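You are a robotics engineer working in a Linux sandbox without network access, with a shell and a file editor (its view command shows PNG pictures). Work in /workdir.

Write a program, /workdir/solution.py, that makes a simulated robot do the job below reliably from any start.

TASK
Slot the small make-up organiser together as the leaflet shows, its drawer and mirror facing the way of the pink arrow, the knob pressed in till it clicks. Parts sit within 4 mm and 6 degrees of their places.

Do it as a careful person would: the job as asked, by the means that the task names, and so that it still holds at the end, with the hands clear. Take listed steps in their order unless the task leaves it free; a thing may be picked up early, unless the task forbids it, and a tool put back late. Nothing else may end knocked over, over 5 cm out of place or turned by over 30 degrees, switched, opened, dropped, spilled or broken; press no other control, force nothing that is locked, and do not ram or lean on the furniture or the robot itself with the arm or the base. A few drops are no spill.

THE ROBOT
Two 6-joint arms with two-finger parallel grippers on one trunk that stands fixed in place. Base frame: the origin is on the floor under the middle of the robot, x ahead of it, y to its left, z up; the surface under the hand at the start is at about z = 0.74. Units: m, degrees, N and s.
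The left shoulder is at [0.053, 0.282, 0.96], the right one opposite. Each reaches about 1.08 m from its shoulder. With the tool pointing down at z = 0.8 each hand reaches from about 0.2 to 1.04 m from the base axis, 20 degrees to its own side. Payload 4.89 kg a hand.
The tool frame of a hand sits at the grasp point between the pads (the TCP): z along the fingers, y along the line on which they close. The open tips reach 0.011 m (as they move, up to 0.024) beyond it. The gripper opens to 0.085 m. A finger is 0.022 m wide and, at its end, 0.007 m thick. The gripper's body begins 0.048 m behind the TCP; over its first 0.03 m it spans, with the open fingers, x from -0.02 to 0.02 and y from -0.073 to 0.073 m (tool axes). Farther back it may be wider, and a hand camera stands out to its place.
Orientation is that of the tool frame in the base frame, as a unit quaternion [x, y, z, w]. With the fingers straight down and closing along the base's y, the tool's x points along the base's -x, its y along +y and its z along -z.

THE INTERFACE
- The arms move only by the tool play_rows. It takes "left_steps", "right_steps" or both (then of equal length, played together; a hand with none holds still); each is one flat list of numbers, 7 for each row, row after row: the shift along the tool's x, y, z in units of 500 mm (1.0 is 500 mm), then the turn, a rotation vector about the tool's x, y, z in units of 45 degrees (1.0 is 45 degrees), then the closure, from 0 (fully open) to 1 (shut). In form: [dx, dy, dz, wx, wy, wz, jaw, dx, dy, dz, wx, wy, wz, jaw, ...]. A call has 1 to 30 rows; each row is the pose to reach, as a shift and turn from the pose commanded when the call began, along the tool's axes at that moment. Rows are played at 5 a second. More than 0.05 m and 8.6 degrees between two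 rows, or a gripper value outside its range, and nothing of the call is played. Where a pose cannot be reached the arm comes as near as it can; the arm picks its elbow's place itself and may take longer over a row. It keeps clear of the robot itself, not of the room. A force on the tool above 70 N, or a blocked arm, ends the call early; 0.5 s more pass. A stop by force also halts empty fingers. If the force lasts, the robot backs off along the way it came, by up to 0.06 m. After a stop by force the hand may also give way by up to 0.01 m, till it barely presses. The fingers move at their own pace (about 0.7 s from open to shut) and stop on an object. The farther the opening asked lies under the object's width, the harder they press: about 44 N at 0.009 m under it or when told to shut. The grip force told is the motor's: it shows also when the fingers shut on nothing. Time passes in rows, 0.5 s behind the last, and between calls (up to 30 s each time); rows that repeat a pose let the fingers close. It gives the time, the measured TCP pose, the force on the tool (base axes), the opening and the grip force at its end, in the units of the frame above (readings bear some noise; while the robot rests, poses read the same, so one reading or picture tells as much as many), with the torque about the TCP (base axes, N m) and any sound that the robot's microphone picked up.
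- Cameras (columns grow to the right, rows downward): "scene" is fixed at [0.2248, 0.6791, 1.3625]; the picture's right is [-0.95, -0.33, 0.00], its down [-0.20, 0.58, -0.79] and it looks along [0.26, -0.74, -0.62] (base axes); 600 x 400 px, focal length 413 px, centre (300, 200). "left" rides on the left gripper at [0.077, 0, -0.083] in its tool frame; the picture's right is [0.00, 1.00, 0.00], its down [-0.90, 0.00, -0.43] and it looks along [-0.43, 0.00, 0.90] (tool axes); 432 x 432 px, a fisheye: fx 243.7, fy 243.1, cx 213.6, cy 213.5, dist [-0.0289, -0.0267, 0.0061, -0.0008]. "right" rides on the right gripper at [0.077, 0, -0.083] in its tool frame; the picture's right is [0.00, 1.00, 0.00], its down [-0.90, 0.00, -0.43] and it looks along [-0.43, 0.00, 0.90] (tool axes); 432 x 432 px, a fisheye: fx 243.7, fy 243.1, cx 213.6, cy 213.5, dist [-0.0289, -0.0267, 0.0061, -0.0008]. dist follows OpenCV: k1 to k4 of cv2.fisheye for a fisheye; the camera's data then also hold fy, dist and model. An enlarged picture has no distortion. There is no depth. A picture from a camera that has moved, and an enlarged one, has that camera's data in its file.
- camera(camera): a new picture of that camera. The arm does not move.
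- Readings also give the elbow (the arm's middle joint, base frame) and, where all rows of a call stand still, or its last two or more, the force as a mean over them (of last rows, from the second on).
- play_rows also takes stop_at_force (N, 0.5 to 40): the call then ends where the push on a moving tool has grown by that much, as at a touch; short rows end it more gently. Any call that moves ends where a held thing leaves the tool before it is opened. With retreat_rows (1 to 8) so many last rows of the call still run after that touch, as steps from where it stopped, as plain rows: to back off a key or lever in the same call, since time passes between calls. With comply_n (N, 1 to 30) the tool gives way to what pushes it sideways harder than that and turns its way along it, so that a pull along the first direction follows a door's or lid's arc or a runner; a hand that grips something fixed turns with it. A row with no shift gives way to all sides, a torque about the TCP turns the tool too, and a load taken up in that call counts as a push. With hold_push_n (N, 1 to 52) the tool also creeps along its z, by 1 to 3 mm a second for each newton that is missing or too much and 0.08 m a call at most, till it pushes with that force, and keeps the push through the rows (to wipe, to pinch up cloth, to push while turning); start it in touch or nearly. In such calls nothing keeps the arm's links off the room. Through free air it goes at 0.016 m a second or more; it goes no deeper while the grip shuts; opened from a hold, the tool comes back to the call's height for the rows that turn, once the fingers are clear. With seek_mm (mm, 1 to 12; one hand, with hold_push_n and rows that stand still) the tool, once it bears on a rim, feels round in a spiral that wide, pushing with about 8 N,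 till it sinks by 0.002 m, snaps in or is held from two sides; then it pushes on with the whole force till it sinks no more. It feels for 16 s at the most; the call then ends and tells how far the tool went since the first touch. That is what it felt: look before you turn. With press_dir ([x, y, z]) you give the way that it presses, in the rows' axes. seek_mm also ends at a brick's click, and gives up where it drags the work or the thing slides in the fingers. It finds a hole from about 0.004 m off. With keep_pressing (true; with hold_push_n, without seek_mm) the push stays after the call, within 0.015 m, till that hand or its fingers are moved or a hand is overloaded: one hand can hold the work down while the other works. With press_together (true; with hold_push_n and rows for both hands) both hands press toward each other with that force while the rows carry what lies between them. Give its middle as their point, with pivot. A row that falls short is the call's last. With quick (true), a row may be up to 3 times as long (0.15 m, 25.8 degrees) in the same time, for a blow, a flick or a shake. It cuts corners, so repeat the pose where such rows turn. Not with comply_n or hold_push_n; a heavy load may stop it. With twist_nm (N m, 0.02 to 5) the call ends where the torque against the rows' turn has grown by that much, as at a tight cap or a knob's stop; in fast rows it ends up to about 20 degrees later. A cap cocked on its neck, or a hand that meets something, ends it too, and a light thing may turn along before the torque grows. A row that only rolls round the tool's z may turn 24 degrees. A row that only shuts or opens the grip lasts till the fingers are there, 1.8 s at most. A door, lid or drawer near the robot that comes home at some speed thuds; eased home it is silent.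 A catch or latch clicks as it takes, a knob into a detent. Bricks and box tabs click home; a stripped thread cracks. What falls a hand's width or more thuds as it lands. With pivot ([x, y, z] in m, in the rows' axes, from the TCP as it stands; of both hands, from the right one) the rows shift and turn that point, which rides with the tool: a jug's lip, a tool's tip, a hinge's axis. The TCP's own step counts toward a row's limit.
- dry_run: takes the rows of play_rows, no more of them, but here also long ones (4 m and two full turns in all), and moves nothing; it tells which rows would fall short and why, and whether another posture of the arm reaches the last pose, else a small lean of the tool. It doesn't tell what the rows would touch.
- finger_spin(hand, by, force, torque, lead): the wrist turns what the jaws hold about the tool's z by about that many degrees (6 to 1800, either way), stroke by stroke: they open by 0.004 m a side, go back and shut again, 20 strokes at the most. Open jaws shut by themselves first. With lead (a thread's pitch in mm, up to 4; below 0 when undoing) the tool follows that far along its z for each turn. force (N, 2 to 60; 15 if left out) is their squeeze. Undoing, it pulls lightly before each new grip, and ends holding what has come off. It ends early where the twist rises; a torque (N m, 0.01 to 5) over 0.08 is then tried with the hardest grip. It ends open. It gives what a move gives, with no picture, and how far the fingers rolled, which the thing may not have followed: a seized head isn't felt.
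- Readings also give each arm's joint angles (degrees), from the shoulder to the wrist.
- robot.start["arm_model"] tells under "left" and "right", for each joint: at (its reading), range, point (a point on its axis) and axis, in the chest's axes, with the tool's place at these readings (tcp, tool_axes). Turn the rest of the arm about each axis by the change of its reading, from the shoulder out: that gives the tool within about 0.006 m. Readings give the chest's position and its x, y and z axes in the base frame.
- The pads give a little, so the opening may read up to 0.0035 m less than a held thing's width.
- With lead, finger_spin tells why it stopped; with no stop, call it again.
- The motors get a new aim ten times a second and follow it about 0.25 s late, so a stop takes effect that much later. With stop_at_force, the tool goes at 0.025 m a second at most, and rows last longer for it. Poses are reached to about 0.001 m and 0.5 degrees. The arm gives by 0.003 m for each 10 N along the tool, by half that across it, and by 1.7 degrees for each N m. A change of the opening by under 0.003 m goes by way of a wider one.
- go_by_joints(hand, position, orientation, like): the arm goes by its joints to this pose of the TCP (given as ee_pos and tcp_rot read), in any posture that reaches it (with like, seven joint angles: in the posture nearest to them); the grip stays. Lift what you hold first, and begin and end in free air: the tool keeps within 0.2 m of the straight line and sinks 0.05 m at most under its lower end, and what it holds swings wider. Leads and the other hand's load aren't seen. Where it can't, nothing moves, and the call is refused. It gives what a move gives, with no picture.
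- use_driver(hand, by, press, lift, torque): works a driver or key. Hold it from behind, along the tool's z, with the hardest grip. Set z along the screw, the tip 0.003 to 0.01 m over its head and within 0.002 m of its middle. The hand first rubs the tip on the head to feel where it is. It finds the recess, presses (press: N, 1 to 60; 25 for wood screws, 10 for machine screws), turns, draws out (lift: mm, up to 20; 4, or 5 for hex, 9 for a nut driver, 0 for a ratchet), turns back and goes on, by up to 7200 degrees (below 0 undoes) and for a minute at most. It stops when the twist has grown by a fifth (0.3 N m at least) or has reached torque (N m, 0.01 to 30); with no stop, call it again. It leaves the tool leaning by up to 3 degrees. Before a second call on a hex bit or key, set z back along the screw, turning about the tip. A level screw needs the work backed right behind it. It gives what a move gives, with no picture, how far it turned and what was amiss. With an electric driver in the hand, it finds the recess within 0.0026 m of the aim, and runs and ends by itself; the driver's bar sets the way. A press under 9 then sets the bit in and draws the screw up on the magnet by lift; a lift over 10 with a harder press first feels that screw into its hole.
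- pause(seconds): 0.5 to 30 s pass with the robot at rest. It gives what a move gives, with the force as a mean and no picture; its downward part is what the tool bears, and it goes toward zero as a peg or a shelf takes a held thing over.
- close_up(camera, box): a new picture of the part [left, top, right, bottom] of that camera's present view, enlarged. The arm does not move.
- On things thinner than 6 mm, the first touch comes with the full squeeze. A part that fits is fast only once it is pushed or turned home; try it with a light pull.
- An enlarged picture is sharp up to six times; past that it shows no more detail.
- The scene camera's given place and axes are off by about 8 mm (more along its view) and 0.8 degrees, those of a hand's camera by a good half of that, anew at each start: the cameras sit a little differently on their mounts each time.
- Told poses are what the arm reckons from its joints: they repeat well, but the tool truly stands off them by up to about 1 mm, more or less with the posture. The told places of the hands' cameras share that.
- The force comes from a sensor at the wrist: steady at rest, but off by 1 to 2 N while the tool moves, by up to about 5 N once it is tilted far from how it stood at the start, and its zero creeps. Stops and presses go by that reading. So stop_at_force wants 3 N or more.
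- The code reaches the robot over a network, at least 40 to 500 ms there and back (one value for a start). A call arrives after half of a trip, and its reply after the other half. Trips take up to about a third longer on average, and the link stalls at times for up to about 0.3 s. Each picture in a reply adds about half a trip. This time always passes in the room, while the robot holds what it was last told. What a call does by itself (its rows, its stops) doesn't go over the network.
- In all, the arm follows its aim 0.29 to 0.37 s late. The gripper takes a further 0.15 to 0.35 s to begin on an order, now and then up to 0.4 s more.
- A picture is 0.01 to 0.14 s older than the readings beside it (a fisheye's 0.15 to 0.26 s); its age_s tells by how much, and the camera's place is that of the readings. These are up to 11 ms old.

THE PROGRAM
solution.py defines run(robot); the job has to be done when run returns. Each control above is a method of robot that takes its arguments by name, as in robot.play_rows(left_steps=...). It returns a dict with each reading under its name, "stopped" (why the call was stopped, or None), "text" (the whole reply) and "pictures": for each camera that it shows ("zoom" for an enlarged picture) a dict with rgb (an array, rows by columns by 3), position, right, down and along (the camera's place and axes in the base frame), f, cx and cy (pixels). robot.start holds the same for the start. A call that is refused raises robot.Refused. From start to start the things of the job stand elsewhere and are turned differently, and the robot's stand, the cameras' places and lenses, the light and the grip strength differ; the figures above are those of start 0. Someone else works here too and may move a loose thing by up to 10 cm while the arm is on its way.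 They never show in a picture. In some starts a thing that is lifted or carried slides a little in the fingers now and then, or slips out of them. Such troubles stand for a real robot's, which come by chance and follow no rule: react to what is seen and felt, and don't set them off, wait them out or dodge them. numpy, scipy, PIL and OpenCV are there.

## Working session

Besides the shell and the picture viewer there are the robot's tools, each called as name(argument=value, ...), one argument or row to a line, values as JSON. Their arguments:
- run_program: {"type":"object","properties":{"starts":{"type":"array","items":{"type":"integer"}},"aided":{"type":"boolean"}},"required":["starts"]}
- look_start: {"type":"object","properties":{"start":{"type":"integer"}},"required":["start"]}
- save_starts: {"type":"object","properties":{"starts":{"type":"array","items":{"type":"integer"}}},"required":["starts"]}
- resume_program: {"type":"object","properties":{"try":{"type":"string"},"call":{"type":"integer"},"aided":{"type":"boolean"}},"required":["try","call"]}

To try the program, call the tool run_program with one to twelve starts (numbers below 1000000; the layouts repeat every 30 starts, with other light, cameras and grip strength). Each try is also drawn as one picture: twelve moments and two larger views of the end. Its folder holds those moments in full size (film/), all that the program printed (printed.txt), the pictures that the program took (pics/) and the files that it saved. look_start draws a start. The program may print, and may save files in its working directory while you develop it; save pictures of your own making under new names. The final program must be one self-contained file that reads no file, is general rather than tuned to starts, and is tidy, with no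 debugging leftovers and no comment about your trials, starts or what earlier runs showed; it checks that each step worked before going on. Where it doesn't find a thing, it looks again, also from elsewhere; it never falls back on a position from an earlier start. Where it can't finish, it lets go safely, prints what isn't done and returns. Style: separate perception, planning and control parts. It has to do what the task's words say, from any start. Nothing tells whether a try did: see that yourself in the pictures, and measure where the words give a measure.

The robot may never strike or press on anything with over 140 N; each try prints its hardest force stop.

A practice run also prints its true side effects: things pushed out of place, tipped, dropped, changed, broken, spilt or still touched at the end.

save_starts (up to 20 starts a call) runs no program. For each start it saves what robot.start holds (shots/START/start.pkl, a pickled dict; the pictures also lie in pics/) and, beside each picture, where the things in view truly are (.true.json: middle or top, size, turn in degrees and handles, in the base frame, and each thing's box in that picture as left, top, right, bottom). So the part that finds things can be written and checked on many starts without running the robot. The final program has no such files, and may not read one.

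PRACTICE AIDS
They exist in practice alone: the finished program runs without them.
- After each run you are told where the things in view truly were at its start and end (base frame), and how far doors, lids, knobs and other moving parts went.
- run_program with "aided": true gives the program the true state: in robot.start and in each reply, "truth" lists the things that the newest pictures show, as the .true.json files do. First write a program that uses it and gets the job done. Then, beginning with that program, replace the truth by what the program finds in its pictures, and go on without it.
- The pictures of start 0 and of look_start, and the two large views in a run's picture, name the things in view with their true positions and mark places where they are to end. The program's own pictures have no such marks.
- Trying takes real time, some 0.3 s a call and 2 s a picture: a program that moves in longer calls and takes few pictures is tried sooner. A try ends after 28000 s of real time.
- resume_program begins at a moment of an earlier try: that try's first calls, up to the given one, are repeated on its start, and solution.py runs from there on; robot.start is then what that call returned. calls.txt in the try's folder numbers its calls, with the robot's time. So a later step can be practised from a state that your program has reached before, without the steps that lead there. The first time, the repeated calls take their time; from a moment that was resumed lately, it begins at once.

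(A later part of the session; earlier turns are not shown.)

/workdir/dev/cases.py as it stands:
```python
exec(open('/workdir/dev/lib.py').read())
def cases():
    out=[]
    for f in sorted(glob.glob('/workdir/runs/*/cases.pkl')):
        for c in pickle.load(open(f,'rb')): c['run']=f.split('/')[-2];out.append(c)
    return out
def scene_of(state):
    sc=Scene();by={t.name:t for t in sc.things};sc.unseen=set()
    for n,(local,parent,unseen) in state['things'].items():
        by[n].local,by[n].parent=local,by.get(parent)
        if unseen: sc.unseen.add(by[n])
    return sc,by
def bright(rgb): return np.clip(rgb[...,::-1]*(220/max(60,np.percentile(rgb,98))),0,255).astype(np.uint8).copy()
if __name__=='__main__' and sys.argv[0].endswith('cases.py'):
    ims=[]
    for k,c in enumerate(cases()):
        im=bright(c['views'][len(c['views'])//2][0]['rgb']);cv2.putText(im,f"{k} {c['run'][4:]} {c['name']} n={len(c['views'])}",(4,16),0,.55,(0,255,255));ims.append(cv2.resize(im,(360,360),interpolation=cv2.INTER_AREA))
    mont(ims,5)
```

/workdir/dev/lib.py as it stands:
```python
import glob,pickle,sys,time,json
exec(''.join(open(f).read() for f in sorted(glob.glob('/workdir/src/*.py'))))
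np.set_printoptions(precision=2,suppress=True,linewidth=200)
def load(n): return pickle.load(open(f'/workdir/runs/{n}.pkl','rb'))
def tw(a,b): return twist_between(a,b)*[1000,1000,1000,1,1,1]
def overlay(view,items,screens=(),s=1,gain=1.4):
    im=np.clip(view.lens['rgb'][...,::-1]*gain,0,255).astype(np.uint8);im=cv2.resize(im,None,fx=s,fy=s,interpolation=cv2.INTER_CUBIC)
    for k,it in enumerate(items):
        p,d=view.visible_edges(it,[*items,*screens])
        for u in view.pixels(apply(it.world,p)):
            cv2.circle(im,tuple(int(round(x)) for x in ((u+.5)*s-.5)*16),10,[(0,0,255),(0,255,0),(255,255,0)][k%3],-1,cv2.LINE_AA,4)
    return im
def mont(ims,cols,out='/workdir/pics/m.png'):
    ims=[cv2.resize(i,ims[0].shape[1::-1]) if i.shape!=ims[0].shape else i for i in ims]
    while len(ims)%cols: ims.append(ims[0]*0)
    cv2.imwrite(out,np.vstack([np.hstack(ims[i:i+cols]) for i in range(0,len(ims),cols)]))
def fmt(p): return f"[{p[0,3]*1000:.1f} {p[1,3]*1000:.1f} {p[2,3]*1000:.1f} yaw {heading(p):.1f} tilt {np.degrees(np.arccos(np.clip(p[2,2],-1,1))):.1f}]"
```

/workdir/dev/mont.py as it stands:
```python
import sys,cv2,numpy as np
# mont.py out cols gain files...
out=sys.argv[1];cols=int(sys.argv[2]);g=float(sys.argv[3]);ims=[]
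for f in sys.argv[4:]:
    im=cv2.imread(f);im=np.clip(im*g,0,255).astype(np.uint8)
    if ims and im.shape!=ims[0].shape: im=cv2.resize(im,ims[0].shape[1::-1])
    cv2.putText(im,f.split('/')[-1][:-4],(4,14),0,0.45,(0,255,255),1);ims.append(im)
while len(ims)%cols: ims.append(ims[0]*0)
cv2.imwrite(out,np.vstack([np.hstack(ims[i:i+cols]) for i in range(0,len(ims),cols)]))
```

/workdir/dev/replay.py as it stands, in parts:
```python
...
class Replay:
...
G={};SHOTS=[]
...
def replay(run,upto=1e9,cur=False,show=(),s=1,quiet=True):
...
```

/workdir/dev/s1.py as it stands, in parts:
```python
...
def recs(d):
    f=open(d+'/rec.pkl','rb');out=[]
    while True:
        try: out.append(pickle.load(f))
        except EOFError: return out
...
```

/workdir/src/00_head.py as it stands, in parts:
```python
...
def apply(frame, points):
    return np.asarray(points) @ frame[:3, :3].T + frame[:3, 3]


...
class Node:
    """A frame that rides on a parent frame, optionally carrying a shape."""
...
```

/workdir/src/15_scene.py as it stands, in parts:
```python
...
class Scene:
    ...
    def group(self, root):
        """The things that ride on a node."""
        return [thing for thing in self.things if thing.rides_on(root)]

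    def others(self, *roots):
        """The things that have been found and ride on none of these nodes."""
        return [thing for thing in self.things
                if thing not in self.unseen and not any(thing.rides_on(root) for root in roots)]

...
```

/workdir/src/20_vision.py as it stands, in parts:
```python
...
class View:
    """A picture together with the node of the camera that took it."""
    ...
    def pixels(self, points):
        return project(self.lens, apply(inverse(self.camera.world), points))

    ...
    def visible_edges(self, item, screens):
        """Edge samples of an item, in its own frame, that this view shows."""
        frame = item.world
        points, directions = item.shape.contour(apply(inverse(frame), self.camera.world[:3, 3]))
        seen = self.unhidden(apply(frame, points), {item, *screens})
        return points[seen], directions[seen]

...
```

```bash
cd /workdir && cat > dev/xc.py <<'E'
"""xc.py RUN : replay a try and save the inputs of each fit_fallen to runs/RUN/fall_CALL.pkl"""
import sys;run=sys.argv[1];upto=int(sys.argv[2]) if len(sys.argv)>2 else 1e9
exec(open('/workdir/dev/replay.py').read().split("if __name__")[0])
exec(open(f'/workdir/runs/{run}/solution.py').read(),G);G['print']=lambda *a,**k:None
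ff=G['fit_fallen']
def hook(views,grey,scene,part,spot):
    c=dict(name=part.name,state=dict(things={t.name:(t.local,t.parent and t.parent.name,t in scene.unseen) for t in scene.things}),views=[(v.lens,v.camera.world) for v in views],spot=spot,grey=grey)
    r=ff(views,grey,scene,part,spot);c['found']=part.local,r
    pickle.dump(c,open(f"/workdir/runs/{run}/fall_{G['REC'].n}.pkl",'wb'));return r
G['fit_fallen']=hook
try: G['run'](Replay(run,upto))
except Stop: pass
E
export OMP_NUM_THREADS=1; (python3 dev/xc.py 017_start5 467 > /tmp/a.txt 2>&1 &) ; (sh -c "python3 dev/xc.py 017_start3; python3 dev/xc.py 017_start6; python3 dev/xc.py 017_start7 240" > /tmp/b.txt 2>&1 &)
python3 dev/mont.py pics/m.png 3 1.5 runs/017_start5/pics/{171,174,177,180,183}_zoom.png runs/017_start3/pics/285_zoom.png; sed -n '/^150 /,$p' runs/017_start6/log.txt | cut -c1-180;  sed -n '/^158 /,$p' runs/017_start7/log.txt | grep -vE "fits|measure|offset|track|rack" | cut -c1-180
```

```text
150 == DROPPED first low side
151 Trying again: the first low side has slipped out of the fingers.
168 fallen [(618, 0.75), (46, 0.37), (14, 0.32), (196, 0.44), (193, 0.43), (16, 0.31), (48, 0.37), (614, 0.75), (77, 0.31), (-90, 0.23), (-83, 0.23), (-48, 0.25)]
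168    -> 618 0.75 [464.6 75.1 760.2 yaw 32.2 tilt 80.3]
168 Trying again: the first low side cannot be got at.
168 Trying again: the first low side cannot be got at.
168 Trying again: the first low side cannot be got at.
168 Trying again: the first low side cannot be got at.
168 Gave up: the first low side cannot be got at
171 == checkpoint call 171 t=339.8 end
173 == end call 173 t=339.8 real 352 cpu 121
158   ! t=283.3 heard: thud
158 == DROPPED second low side
159 Trying again: the second low side has slipped out of the fingers.
176 fallen [(312, 0.6), (111, 0.42), (123, 0.46), (236, 0.55), (144, 0.45), (129, 0.45), (118, 0.46), (142, 0.49), (-14, 0.47), (-50, 0.43), (-30, 0.45), (-22, 0.44)]
176    -> 320 0.58 [533.0 5.6 802.5 yaw -168.2 tilt 89.3]
177    dry ['[565.2 -45.1 860.4 yaw -112.1 tilt 61.7]'] left hand would fall short: row 4, 5, 6, 7, 8 (row 4: joint 3 at its end (1 is at the shoulder); short by 0.033 m and 64.0 d
178    dry ['[567.1 -40.6 866.8 yaw -112.1 tilt 61.7]'] left hand would fall short: row 4, 5, 6, 7, 8 (row 4: joint 3 at its end (1 is at the shoulder); short by 0.032 m and 64.0 d
182 picking right 5 [565.2 -45.1 860.4 yaw -112.1 tilt 61.7] [[  0.5    0.    -0.87]
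 [-61.59   0.    56.25]]
185 between 0.3 0.16
185 Trying again: the second low side is not where it was.
203 fallen [(546, 0.81), (139, 0.46), (127, 0.44), (216, 0.54), (157, 0.48), (117, 0.5), (107, 0.45), (310, 0.6), (106, 0.46), (79, 0.4), (44, 0.41), (76, 0.44)]
203    -> 601 0.86 [531.2 5.4 803.2 yaw -168.2 tilt 89.9]
204    dry ['[562.5 -45.5 861.4 yaw -108.6 tilt 61.7]'] left hand would fall short: row 3, 4, 5, 6, 7, 8 (row 3: joint 3 at its end (1 is at the shoulder); short by 0.019 m and 42.
205    dry ['[564.0 -41.1 867.9 yaw -108.6 tilt 61.7]'] left hand would fall short: row 3, 4, 5, 6, 7, 8 (row 3: joint 3 at its end (1 is at the shoulder); short by 0.018 m and 42.
209 picking right 5 [562.5 -45.5 861.4 yaw -108.6 tilt 61.7] [[  0.5    0.    -0.87]
 [-61.59   0.    56.25]]
212 between 0.71 0.82
214 Trying again: the second low side is not where it was.
233 fallen [(292, 0.53), (125, 0.47), (121, 0.48), (168, 0.46), (77, 0.45), (51, 0.43), (41, 0.44), (126, 0.46), (138, 0.46), (130, 0.47), (67, 0.42), (107, 0.44)]
233    -> 612 0.86 [532.8 5.1 803.1 yaw -170.8 tilt 89.9]
234    dry ['[564.1 -42.8 867.6 yaw -111.6 tilt 61.9]'] left hand would fall short: row 3, 4, 5, 6, 7, 8 (row 3: joint 3 at its end (1 is at the shoulder); short by 0.021 m and 47.
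235    dry ['[565.5 -37.5 873.6 yaw -111.6 tilt 61.9]'] left hand would fall short: row 3, 4, 5, 6, 7, 8 (row 3: joint 3 at its end (1 is at the shoulder); short by 0.021 m and 47.
236    dry ['[563.5 -23.0 874.3 yaw -111.6 tilt 61.9]'] left hand would fall short: row 3, 4, 5, 6, 7 (row 3: joint 3 at its end (1 is at the shoulder); short by 0.016 m and 35.0 d
240 picking right 5 [564.1 -42.8 867.6 yaw -111.6 tilt 61.9] [[  0.5    0.    -0.87]
 [-68.51   0.    52.25]]
243 between 0.88 0.84
246 between 0.98 0.87
247 grip right 3.012813909063314 0.0053 [-0.6  0.7  0.6] [-0.17 -0.07 -0.26  0.01 -0.32  0.07]
258 down [ 0.29  0.51  0.54  0.24 -0.08  0.04] True [-0.3 -0.2  2.3]
264 == checkpoint call 264 t=548.6 next: first divider
270 between 0.87 0.76
271 grip right 0.0 0.0049 [-0.5 -0.3  0.4] [-0.15  0.05  0.21  0.27 -0.    0.11]
282 down [ 0.56  0.48  0.09 -0.01 -0.   -0.16] True [-0.6 -0.3  1.2]
288 == checkpoint call 288 t=594.5 next: second divider
294 between 0.88 0.76
295 grip right 0.0 0.0049 [-0.7 -0.2 -0.1] [ 0.31 -0.66 -0.6   0.07  0.07 -0.21]
306 down [ 0.13  0.2   0.16  0.08 -0.03  0.27] True [-0.2 -0.2  0.8]
312 == checkpoint call 312 t=636.9 next: first pocket front
319 between 0.85 0.75
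320 grip right 0.0 0.0049 [-0.3  0.2  0.3] [-0.03 -0.14  0.11  0.06 -0.18  0.04]
331 down [-0.33 -0.32 -0.32  0.02  0.11  0.09] True [-0.4  0.1  1. ]
337 == checkpoint call 337 t=680.9 next: second pocket front
344 between 0.8 0.71
345 grip right 0.0 0.0049 [-0.2 -0.5  0.2] [-0.44 -0.52 -0.4  -0.17 -0.34 -0.07]
356 down [-0.27  1.22  0.11  0.11 -0.19  0.  ] True [-0.4  0.   0.7]
362 == checkpoint call 362 t=725.2 next: back
368 between 0.83 0.81
369 grip right 0.0 0.0049 [-0.3 -0.1  0.5] [ 0.41 -0.08  0.11 -0.23  0.26  0.06]
380 down [-0.53 -0.35 -0.39 -0.04  0.01  0.01] True [0.  0.1 0.9]
386 == checkpoint call 386 t=774.2 next: drawer
387    dry ['[245.5 -340.2 780.0 yaw 103.7 tilt 0.0]', '[349.0 -114.4 790.6 yaw 83.0 tilt 0.1]'] right hand would fall short: row 2, 3 (row 2: the arm would meet the robot's body; 
388    dry ['[245.5 -340.2 780.0 yaw -76.3 tilt 0.0]', '[349.0 -114.4 790.6 yaw -97.0 tilt 0.1]'] right hand would fall short: row 4, 5 (row 4: the arm would meet the robot's body;
389    dry ['[244.2 -334.9 781.8 yaw 103.7 tilt 12.0]', '[349.7 -108.9 792.4 yaw 83.0 tilt 12.1]'] right hand would fall short: row 2, 3 (row 2: the arm would meet the robot's body
390    dry ['[246.8 -345.5 781.8 yaw -76.3 tilt 12.0]', '[348.3 -119.8 792.4 yaw -97.0 tilt 11.9]'] right hand would fall short: row 3, 4, 5 (row 3: the arm would meet the robot's 
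391    dry ['[244.2 -334.9 781.8 yaw -76.3 tilt 12.0]', '[349.7 -108.9 792.4 yaw -97.0 tilt 12.1]'] right hand would fall short: row 4, 5 (row 4: the arm would meet the robot's bod
392    dry ['[246.8 -345.5 781.8 yaw 103.7 tilt 12.0]', '[348.3 -119.8 792.4 yaw 83.0 tilt 11.9]'] right hand would fall short: row 1, 2, 3 (row 1: the arm would meet the robot's b
395    dry ['[245.5 -340.2 780.0 yaw -76.3 tilt 0.0]', '[349.0 -114.4 790.6 yaw -97.0 tilt 0.1]'] left hand would fall short: row 2, 3, 4, 5 (row 2: the arm would meet the other ar
396    dry ['[246.8 -345.5 781.8 yaw -76.3 tilt 12.0]', '[348.3 -119.8 792.4 yaw -97.0 tilt 11.9]'] left hand would fall short: row 2, 3, 4, 5 (row 2: the arm would meet the other 
397    dry ['[244.2 -334.9 781.8 yaw -76.3 tilt 12.0]', '[349.7 -108.9 792.4 yaw -97.0 tilt 12.1]'] left hand would fall short: row 1, 2, 3, 4 (row 1: the arm would meet the other 
398    dry ['[248.5 -340.2 890.0 yaw -76.3 tilt 0.0]', '[248.5 -340.2 780.0 yaw -76.3 tilt 0.0]'] right hand would fall short: row 7 (row 7: the arm would meet the robot's body; sh
399    dry ['[248.5 -340.2 890.0 yaw 103.7 tilt 0.0]', '[248.5 -340.2 780.0 yaw 103.7 tilt 0.0]'] right hand would fall short: row 5 (row 5: the arm would meet the robot's body; sh
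400    dry ['[248.5 -340.2 890.0 yaw -76.3 tilt 0.0]', '[248.5 -340.2 780.0 yaw -76.3 tilt 0.0]'] left hand would fall short: row 2, 3, 4, 5, 6 (row 2: the arm would meet the other
401    dry ['[249.8 -345.5 891.8 yaw -76.3 tilt 12.0]', '[249.8 -345.5 781.8 yaw -76.3 tilt 12.0]'] right hand would fall short: row 3, 4, 5, 6, 7 (row 3: the arm would meet the ro
402    dry ['[247.2 -334.9 891.8 yaw -76.3 tilt 12.0]', '[247.2 -334.9 781.8 yaw -76.3 tilt 12.0]'] right hand would fall short: row 7 (row 7: the arm would meet the robot's body; 
403    dry ['[247.2 -334.9 891.8 yaw 103.7 tilt 12.0]', '[247.2 -334.9 781.8 yaw 103.7 tilt 12.0]'] right hand would fall short: row 5 (row 5: the arm would meet the robot's body; 
404    dry ['[247.2 -334.9 891.8 yaw -76.3 tilt 12.0]', '[247.2 -334.9 781.8 yaw -76.3 tilt 12.0]'] left hand would fall short: row 1, 2, 3, 4, 5 (row 1: the arm would meet the oth
405    dry ['[249.8 -345.5 891.8 yaw -76.3 tilt 12.0]', '[249.8 -345.5 781.8 yaw -76.3 tilt 12.0]'] left hand would fall short: row 2, 3, 4, 5, 6 (row 2: the arm would meet the oth
406    dry ['[249.8 -345.5 891.8 yaw 103.7 tilt 12.0]', '[249.8 -345.5 781.8 yaw 103.7 tilt 12.0]'] right hand would fall short: row 1, 2, 3, 4, 5 (row 1: the arm would meet the ro
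407    dry ['[307.0 -325.9 880.9 yaw 13.7 tilt 0.0]', '[307.0 -325.9 770.9 yaw 13.7 tilt 0.0]'] right hand would fall short: row 6 (row 6: the arm would meet the robot's body; shor
408    dry ['[299.2 -327.8 880.9 yaw 13.7 tilt 0.0]', '[299.2 -327.8 770.9 yaw 13.7 tilt 0.0]'] right hand would fall short: row 6 (row 6: the arm would meet the robot's body; shor
409    dry ['[291.4 -329.7 880.9 yaw 13.7 tilt 0.0]', '[291.4 -329.7 770.9 yaw 13.7 tilt 0.0]'] right hand would fall short: row 6 (row 6: the arm would meet the robot's body; shor
410 picking right 78 [314.8 -324.0 770.9 yaw 13.7 tilt 0.0] [[ 0.    0.   -1.  ]
 [ 0.   11.2  30.88]]
416 between 0.8 0.73
417 grip right 2.6107253283186647 0.0784 [-0.5  0.  -0.1] [ 0.6   0.4  -0.52  0.1   0.13 -0.28]
420 handover right 41 [460.6 -87.4 1010.9 yaw -50.8 tilt 45.0] [479.4 -34.9 1049.1 yaw -180.0 tilt 45.0] [[  0.5    0.87  -0.  ]
 [-48.42 -34.91  20.7 ]]
424 load [0.77, 0.79] [ 0.5   0.77 -0.2   0.12  0.15 -0.19] [ 0.53 -0.13  0.15]
427 taken 0.0409 [2.4 1.7 3.2] [-0.41 -0.29 -0.5   0.2  -0.1  -0.31]
433 handover left 5 [496.5 -52.5 1025.0 yaw 180.0 tilt 45.0] [443.5 -69.8 1035.0 yaw 22.2 tilt 45.0] [[  0.     0.    -1.  ]
 [ -0.   -57.    40.01]]
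437 load [0.79, 0.84] [-0.11  0.02  0.25  0.08  0.27  0.31] [ 1.32 -0.33  0.25]
440 taken 0.0053 [ 1.8 -2.4  0.4] [-0.13 -0.57  0.05  0.29 -0.14  0.15]
454 down [ 0.11 -0.14 -0.09 -0.12  0.01 -0.09] True [-0.4  0.2  1.1]
460 == checkpoint call 460 t=914.2 next: knob
468 knob [True, True] [(0.98, [0.2, 1.0, -0.0]), (0.57, [0.1, 0.1, -1.0])] 0.63 0.9 [289.3 44.9 747.6 yaw -90.7 tilt 91.3]
475 between 1.0 0.83
476 grip left 1.2 0.0143 [0.3 0.8 2.3] [ 0.24 -0.22  0.46 -0.16  0.29  0.16]
488 Traceback (most recent call last):
  File "solution.py", line 2161, in run
    try: main(REC, restore(REC) if RESUME else Job(REC))
         ~~~~^^^^^^^^^^^^^^^^^^^^^^^^^^^^^^^^^^^^^^^^^^^
  File "solution.py", line 2168, in main
    if not RESUME: job.assemble()
                   ~~~~~~~~~~~~^^
  File "solution.py", line 2094, in assemble
    self.attempt(self.add, part)
    ~~~~~~~~~~~~^^^^^^^^^^^^^^^^
  File "solution.py", line 2080, in attempt
    return step(*arguments)
  File "solution.py", line 2060, in add
    (self.press_in if is_knob else self.slot_in)(part)
    ~~~~~~~~~~~~~~~~~~~~~~~~~~~~~~~~~~~~~~~~~~~~^^^^^^
  File "solution.py", line 2020, in press_in
    self.steady(other, self.over_goal(knob, 0))
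    ~~~~~~~~~~~^^^^^^^^^^^^^^^^^^^^^^^^^^^^^^^^
  File "solution.py", line 2010, in steady
    print("steady", grasp.lean, hand.opening, hand.force, arms_apart(hand.aim, pressing, hand.sign))  #D
                    ^^^^^^^^^^
AttributeError: 'Grasp' object has no attribute 'lean'

488 == end call 488 t=965.9 real 1090 cpu 310[ WARN:0@0.045] global loadsave.cpp:275 findDecoder imread_('runs/017_start5/pics/174_zoom.png'): can't open/read file: check file path/integrity
Traceback (most recent call last):
  File "/workdir/dev/mont.py", line 5, in <module>
    im=cv2.imread(f);im=np.clip(im*g,0,255).astype(np.uint8)
                                ~~^~
TypeError: unsupported operand type(s) for *: 'NoneType' and 'float'
```

View /workdir/pics/m.png

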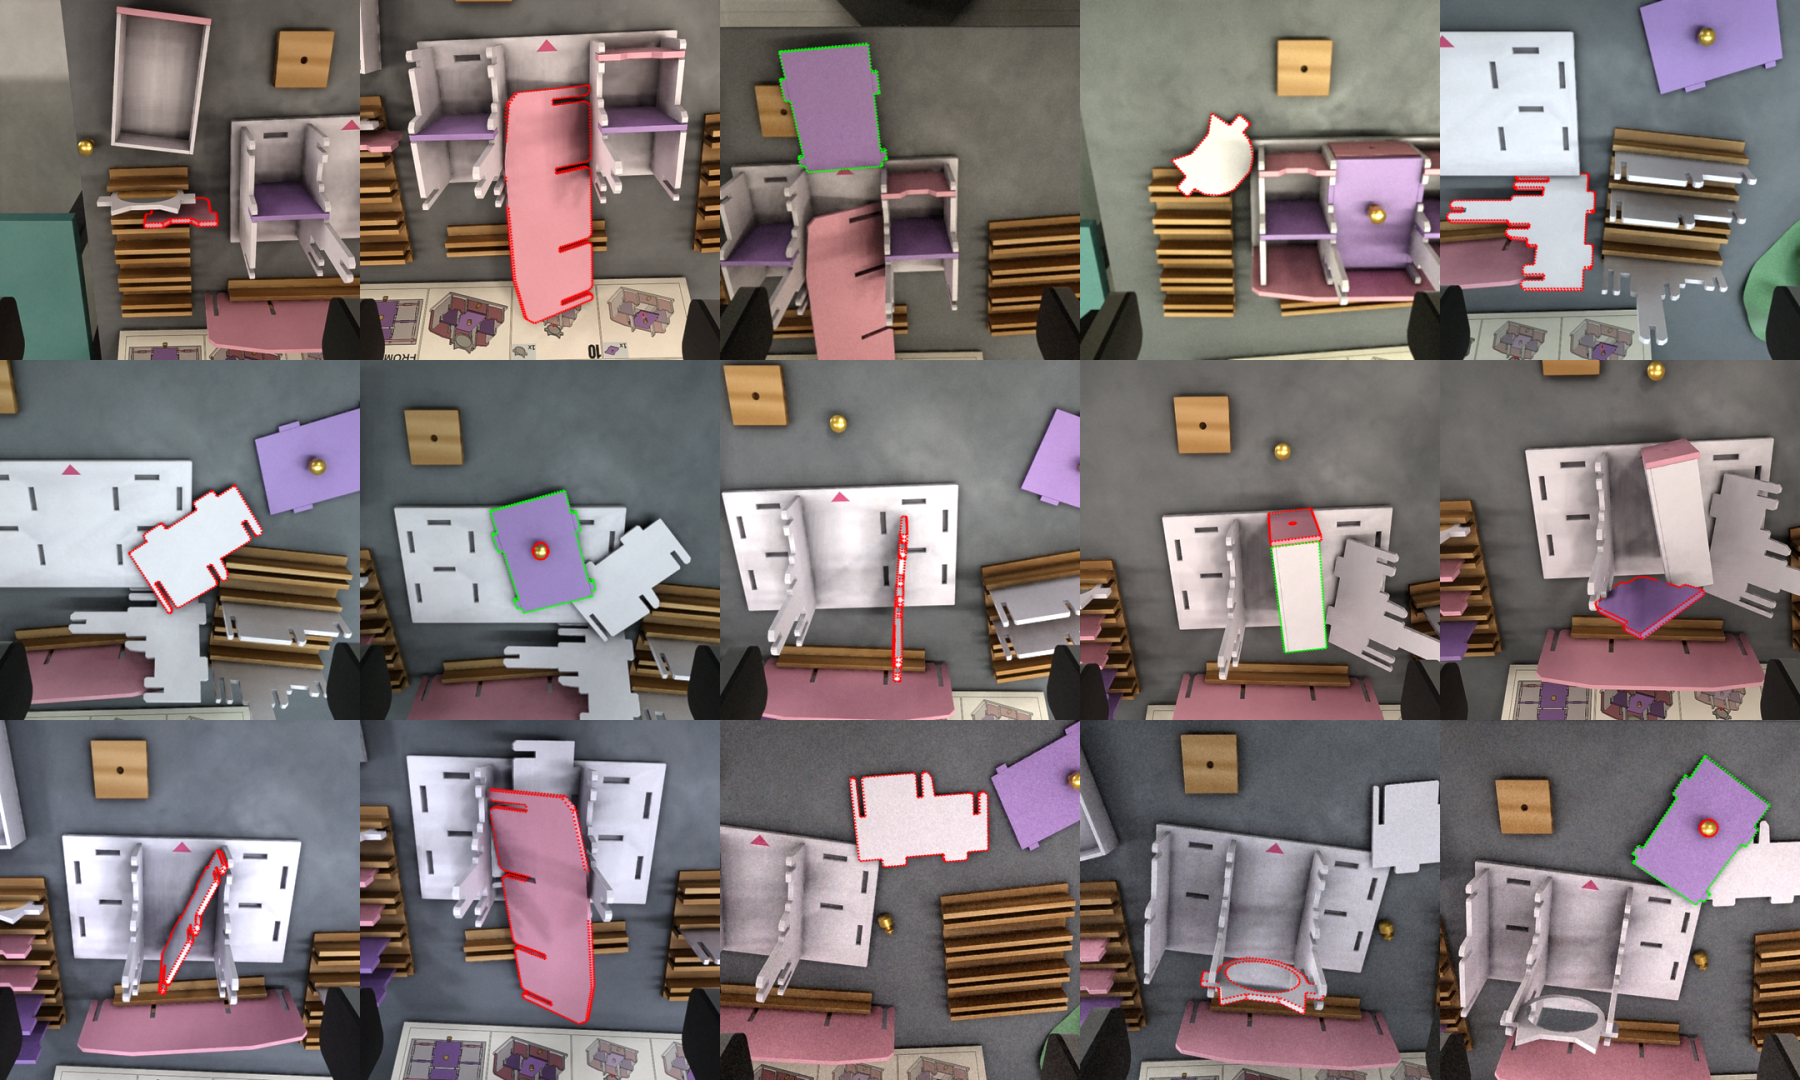

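```bash
cd /workdir && sed -i 's/print("steady", grasp.lean/print("steady", grasp.flaw/' src/50_job.py; sleep 420; ls runs/017*/fall_*; cat /tmp/a.txt /tmp/b.txt
cat > dev/fc.py <<'E'
"""fc.py RUN:CALL... : overlay of the found pose on the views of a fit_fallen case"""
exec(open('/workdir/dev/cases.py').read())
def case(key):
    run,n=key.split(':');c=pickle.load(open(f'/workdir/runs/{run}/fall_{n}.pkl','rb'));sc,by=scene_of(c['state'])
    return c,sc,by[c['name']],[View(l,Node(w)) for l,w in c['views']]
def draw(v,sc,part,known=True):
    im=bright(v.lens['rgb']);items=sc.group(part);scr=sc.others(part)
    for it in (scr if known else [])+items:
        p,d=v.visible_edges(it,[*items,*scr])
        for u in v.pixels(apply(it.world,p)): cv2.circle(im,tuple(int(round(x)) for x in u*16),10,(0,0,255) if it in items else (0,255,0),-1,cv2.LINE_AA,4)
    return im
if sys.argv[0].endswith('fc.py'):
    ims=[]
    for key in sys.argv[1:]:
        c,sc,part,views=case(key);part.local=c['found'][0]
        ims+=[draw(views[k],sc,part) for k in (0,1,2,4) if k<len(views)]
    mont(ims,4)
E
python3 dev/fc.py 017_start5:183 017_start3:114 017_start3:186
```

```text
runs/017_start3/fall_114.pkl
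runs/017_start3/fall_186.pkl
runs/017_start3/fall_248.pkl
runs/017_start3/fall_275.pkl
runs/017_start3/fall_303.pkl
runs/017_start3/fall_333.pkl
runs/017_start5/fall_128.pkl
runs/017_start5/fall_183.pkl
runs/017_start5/fall_199.pkl
runs/017_start5/fall_215.pkl
runs/017_start5/fall_231.pkl
runs/017_start5/fall_247.pkl
runs/017_start5/fall_270.pkl
runs/017_start5/fall_284.pkl
runs/017_start6/fall_168.pkl
```

View /workdir/pics/m.png

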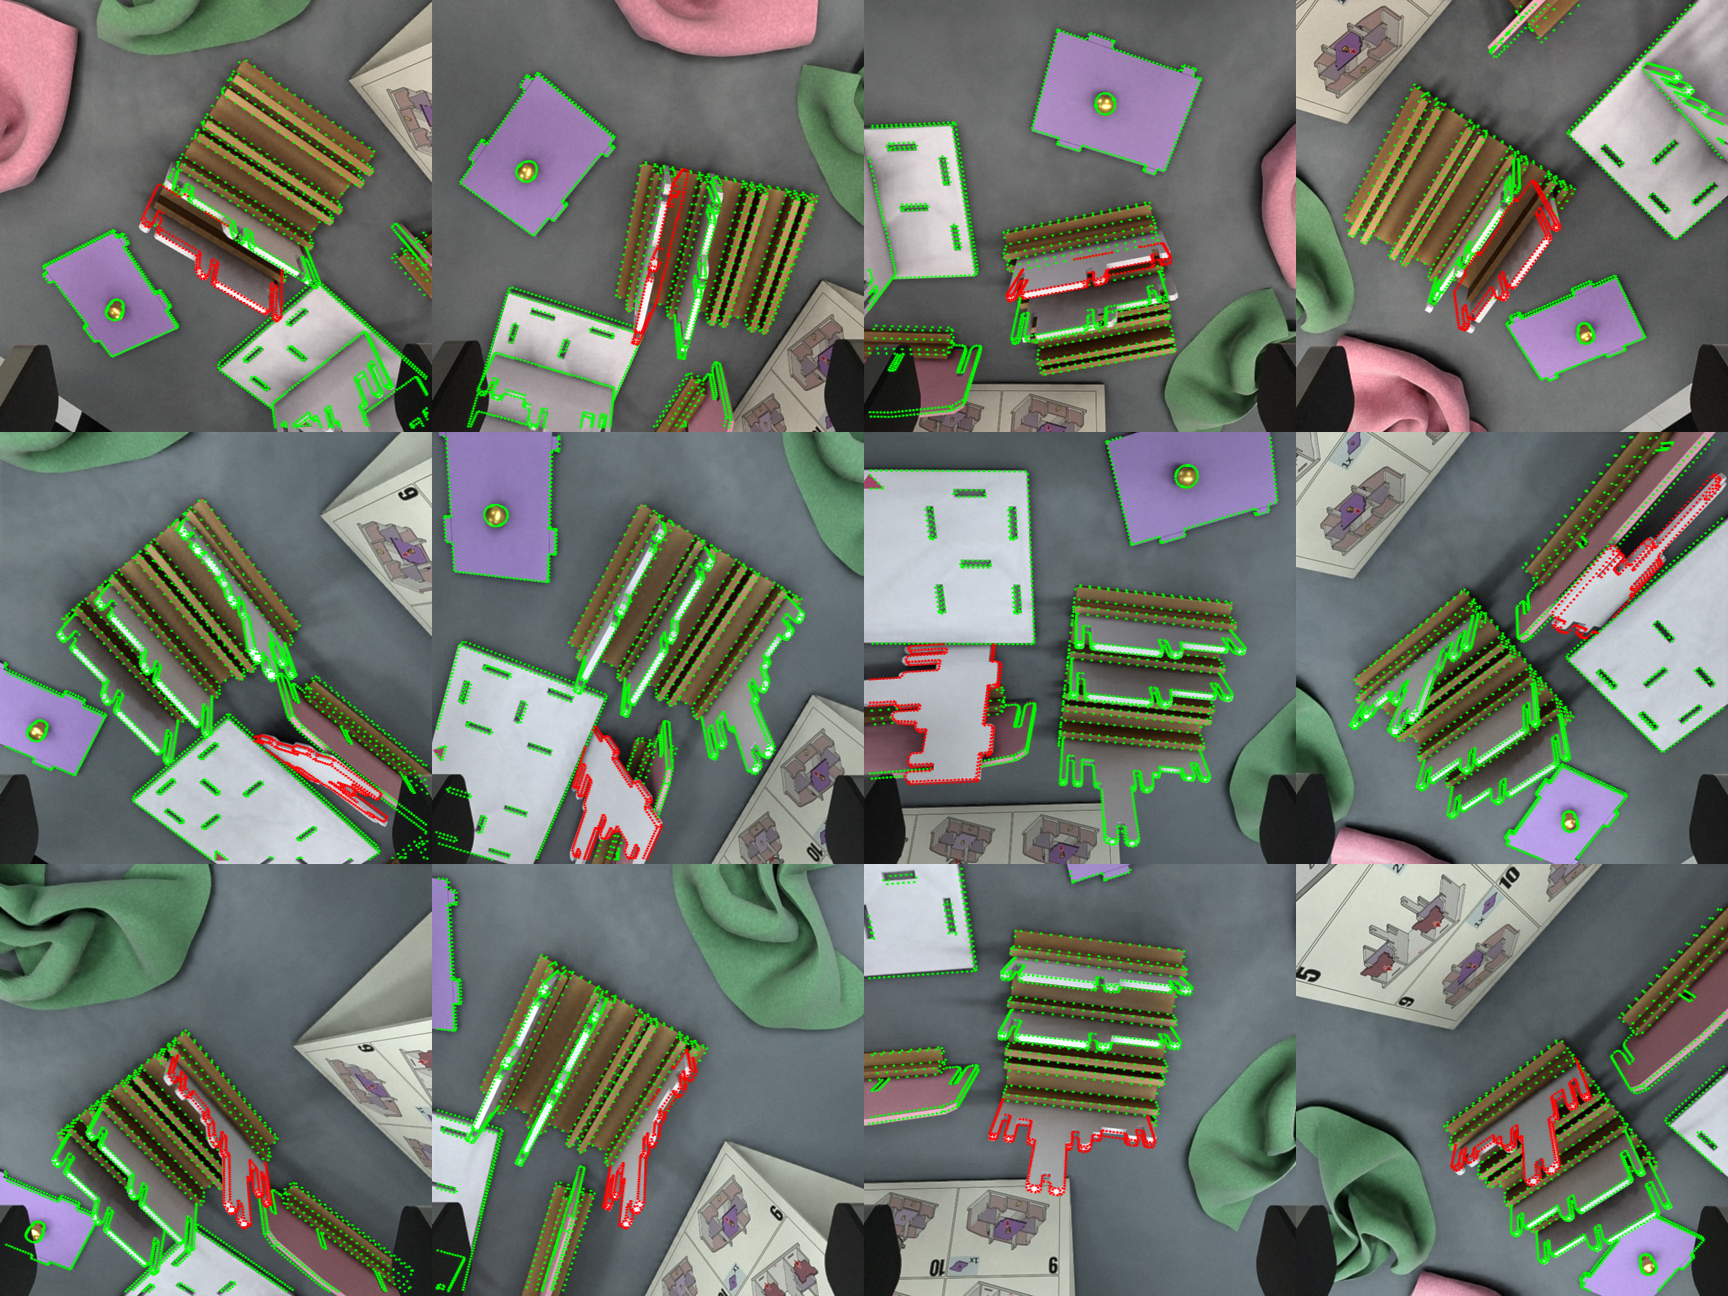

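```bash
cd /workdir && ls runs/017_start3/pics | grep png | tail -32 | tr '\n' ' '; cat >> dev/lib.py <<'E'
def callpic(run,n):
    """the picture of call n"""
    k=sum('dry_run' not in l for l in open(f'/workdir/runs/{run}/calls.txt').read().splitlines()[:n])
    return cv2.imread(glob.glob(f'/workdir/runs/{run}/pics/{k:03d}_*.png')[0])[...,::-1]
E
python3 - <<'E'
import sys;sys.argv=['x']
exec(open('/workdir/dev/fc.py').read())
ims=[]
for key,ks in (('017_start3:275',(2,)),('017_start3:303',(2,)),('017_start3:333',(2,)),('017_start6:168',(2,))):
    c,sc,part,views=case(key);part.local=c['found'][0]
    ims+=[draw(views[k],sc,part,0) for k in ks]
ims+=[bright(callpic('017_start3',n)) for n in (257,282,285,313)]
mont(ims,4)
E
```

```text
249_zoom.png 250_zoom.png 257_zoom.png 260_zoom.png 275_zoom.png 278_zoom.png 281_zoom.png 284_zoom.png 287_zoom.png 294_zoom.png 298_zoom.png 304_zoom.png 307_zoom.png 310_zoom.png 313_zoom.png 316_zoom.png 324_zoom.png 328_zoom.png 334_zoom.png 337_zoom.png 340_zoom.png 343_zoom.png 346_zoom.png 354_zoom.png 357_zoom.png 366_zoom.png 369_zoom.png 372_zoom.png 375_zoom.png 378_zoom.png 382_zoom.png 383_zoom.png Traceback (most recent call last):
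  File "<stdin>", line 7, in <module>
  File "<string>", line 21, in callpic
IndexError: list index out of range
```

View /workdir/pics/m.png

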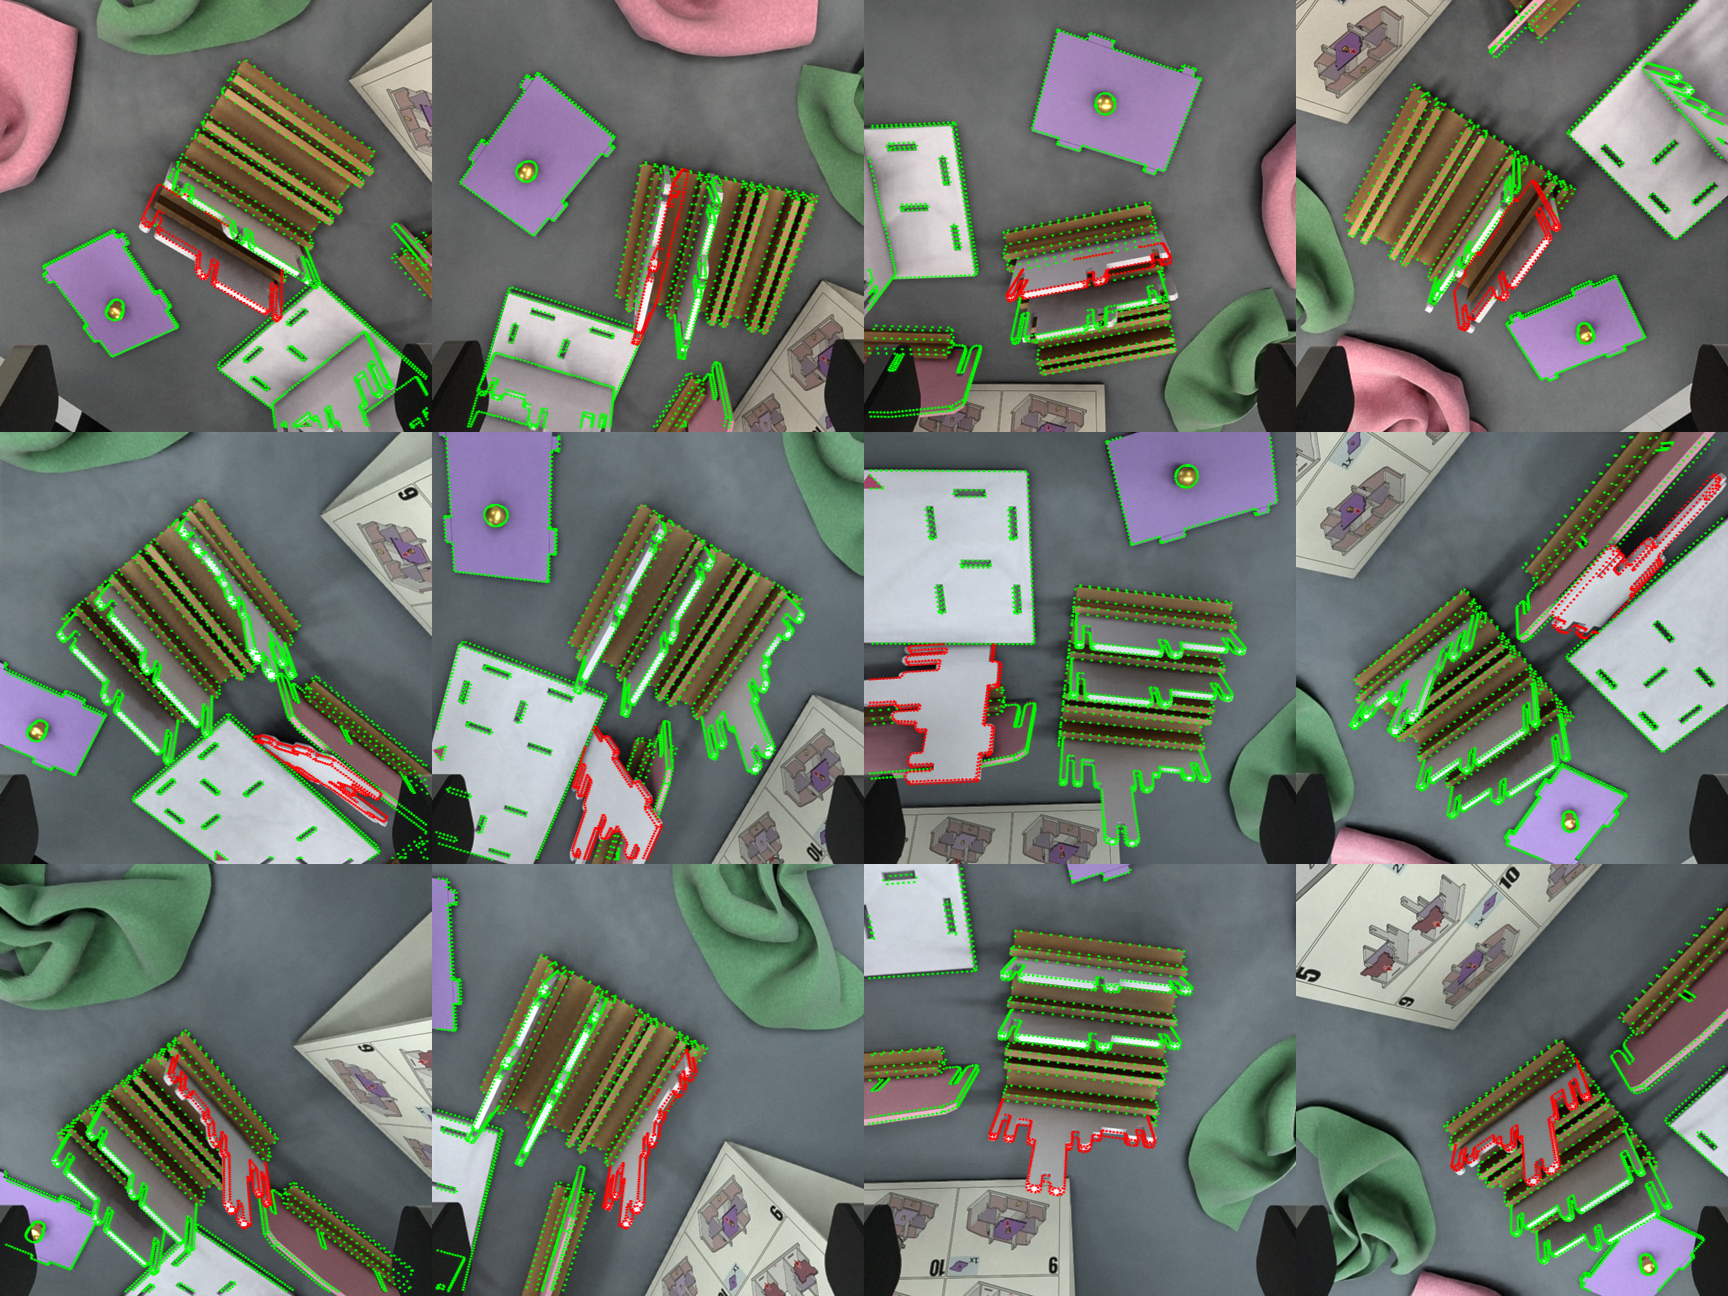

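```bash
cd /workdir && python3 - <<'E'
s=open('dev/lib.py').read().split('def callpic')[0]
s+='''def recs(run):
    f=open(f'/workdir/runs/{run}/rec.pkl','rb');out=[]
    while True:
        try: out.append(pickle.load(f))
        except Exception: return out
def callpic(run,n):
    R=recs(run);k=sum(len(r.get('pictures') or ()) for _,_,r in R[1:n+1])
    return cv2.imread([f for f in sorted(glob.glob(f'/workdir/runs/{run}/pics/*.png')) if '/000_' not in f][k-1])[...,::-1]
'''
open('dev/lib.py','w').write(s)
E
rm pics/m.png; python3 - <<'E'
import sys;sys.argv=['x']
exec(open('/workdir/dev/fc.py').read())
ims=[]
for key,ks in (('017_start3:275',(2,)),('017_start3:303',(2,)),('017_start3:333',(2,)),('017_start6:168',(2,))):
    c,sc,part,views=case(key);part.local=c['found'][0]
    ims+=[draw(views[k],sc,part,0) for k in ks]
ims+=[bright(callpic('017_start3',n)) for n in (257,282,285,313)]
mont(ims,4)
E
```

```text
(no output)
```

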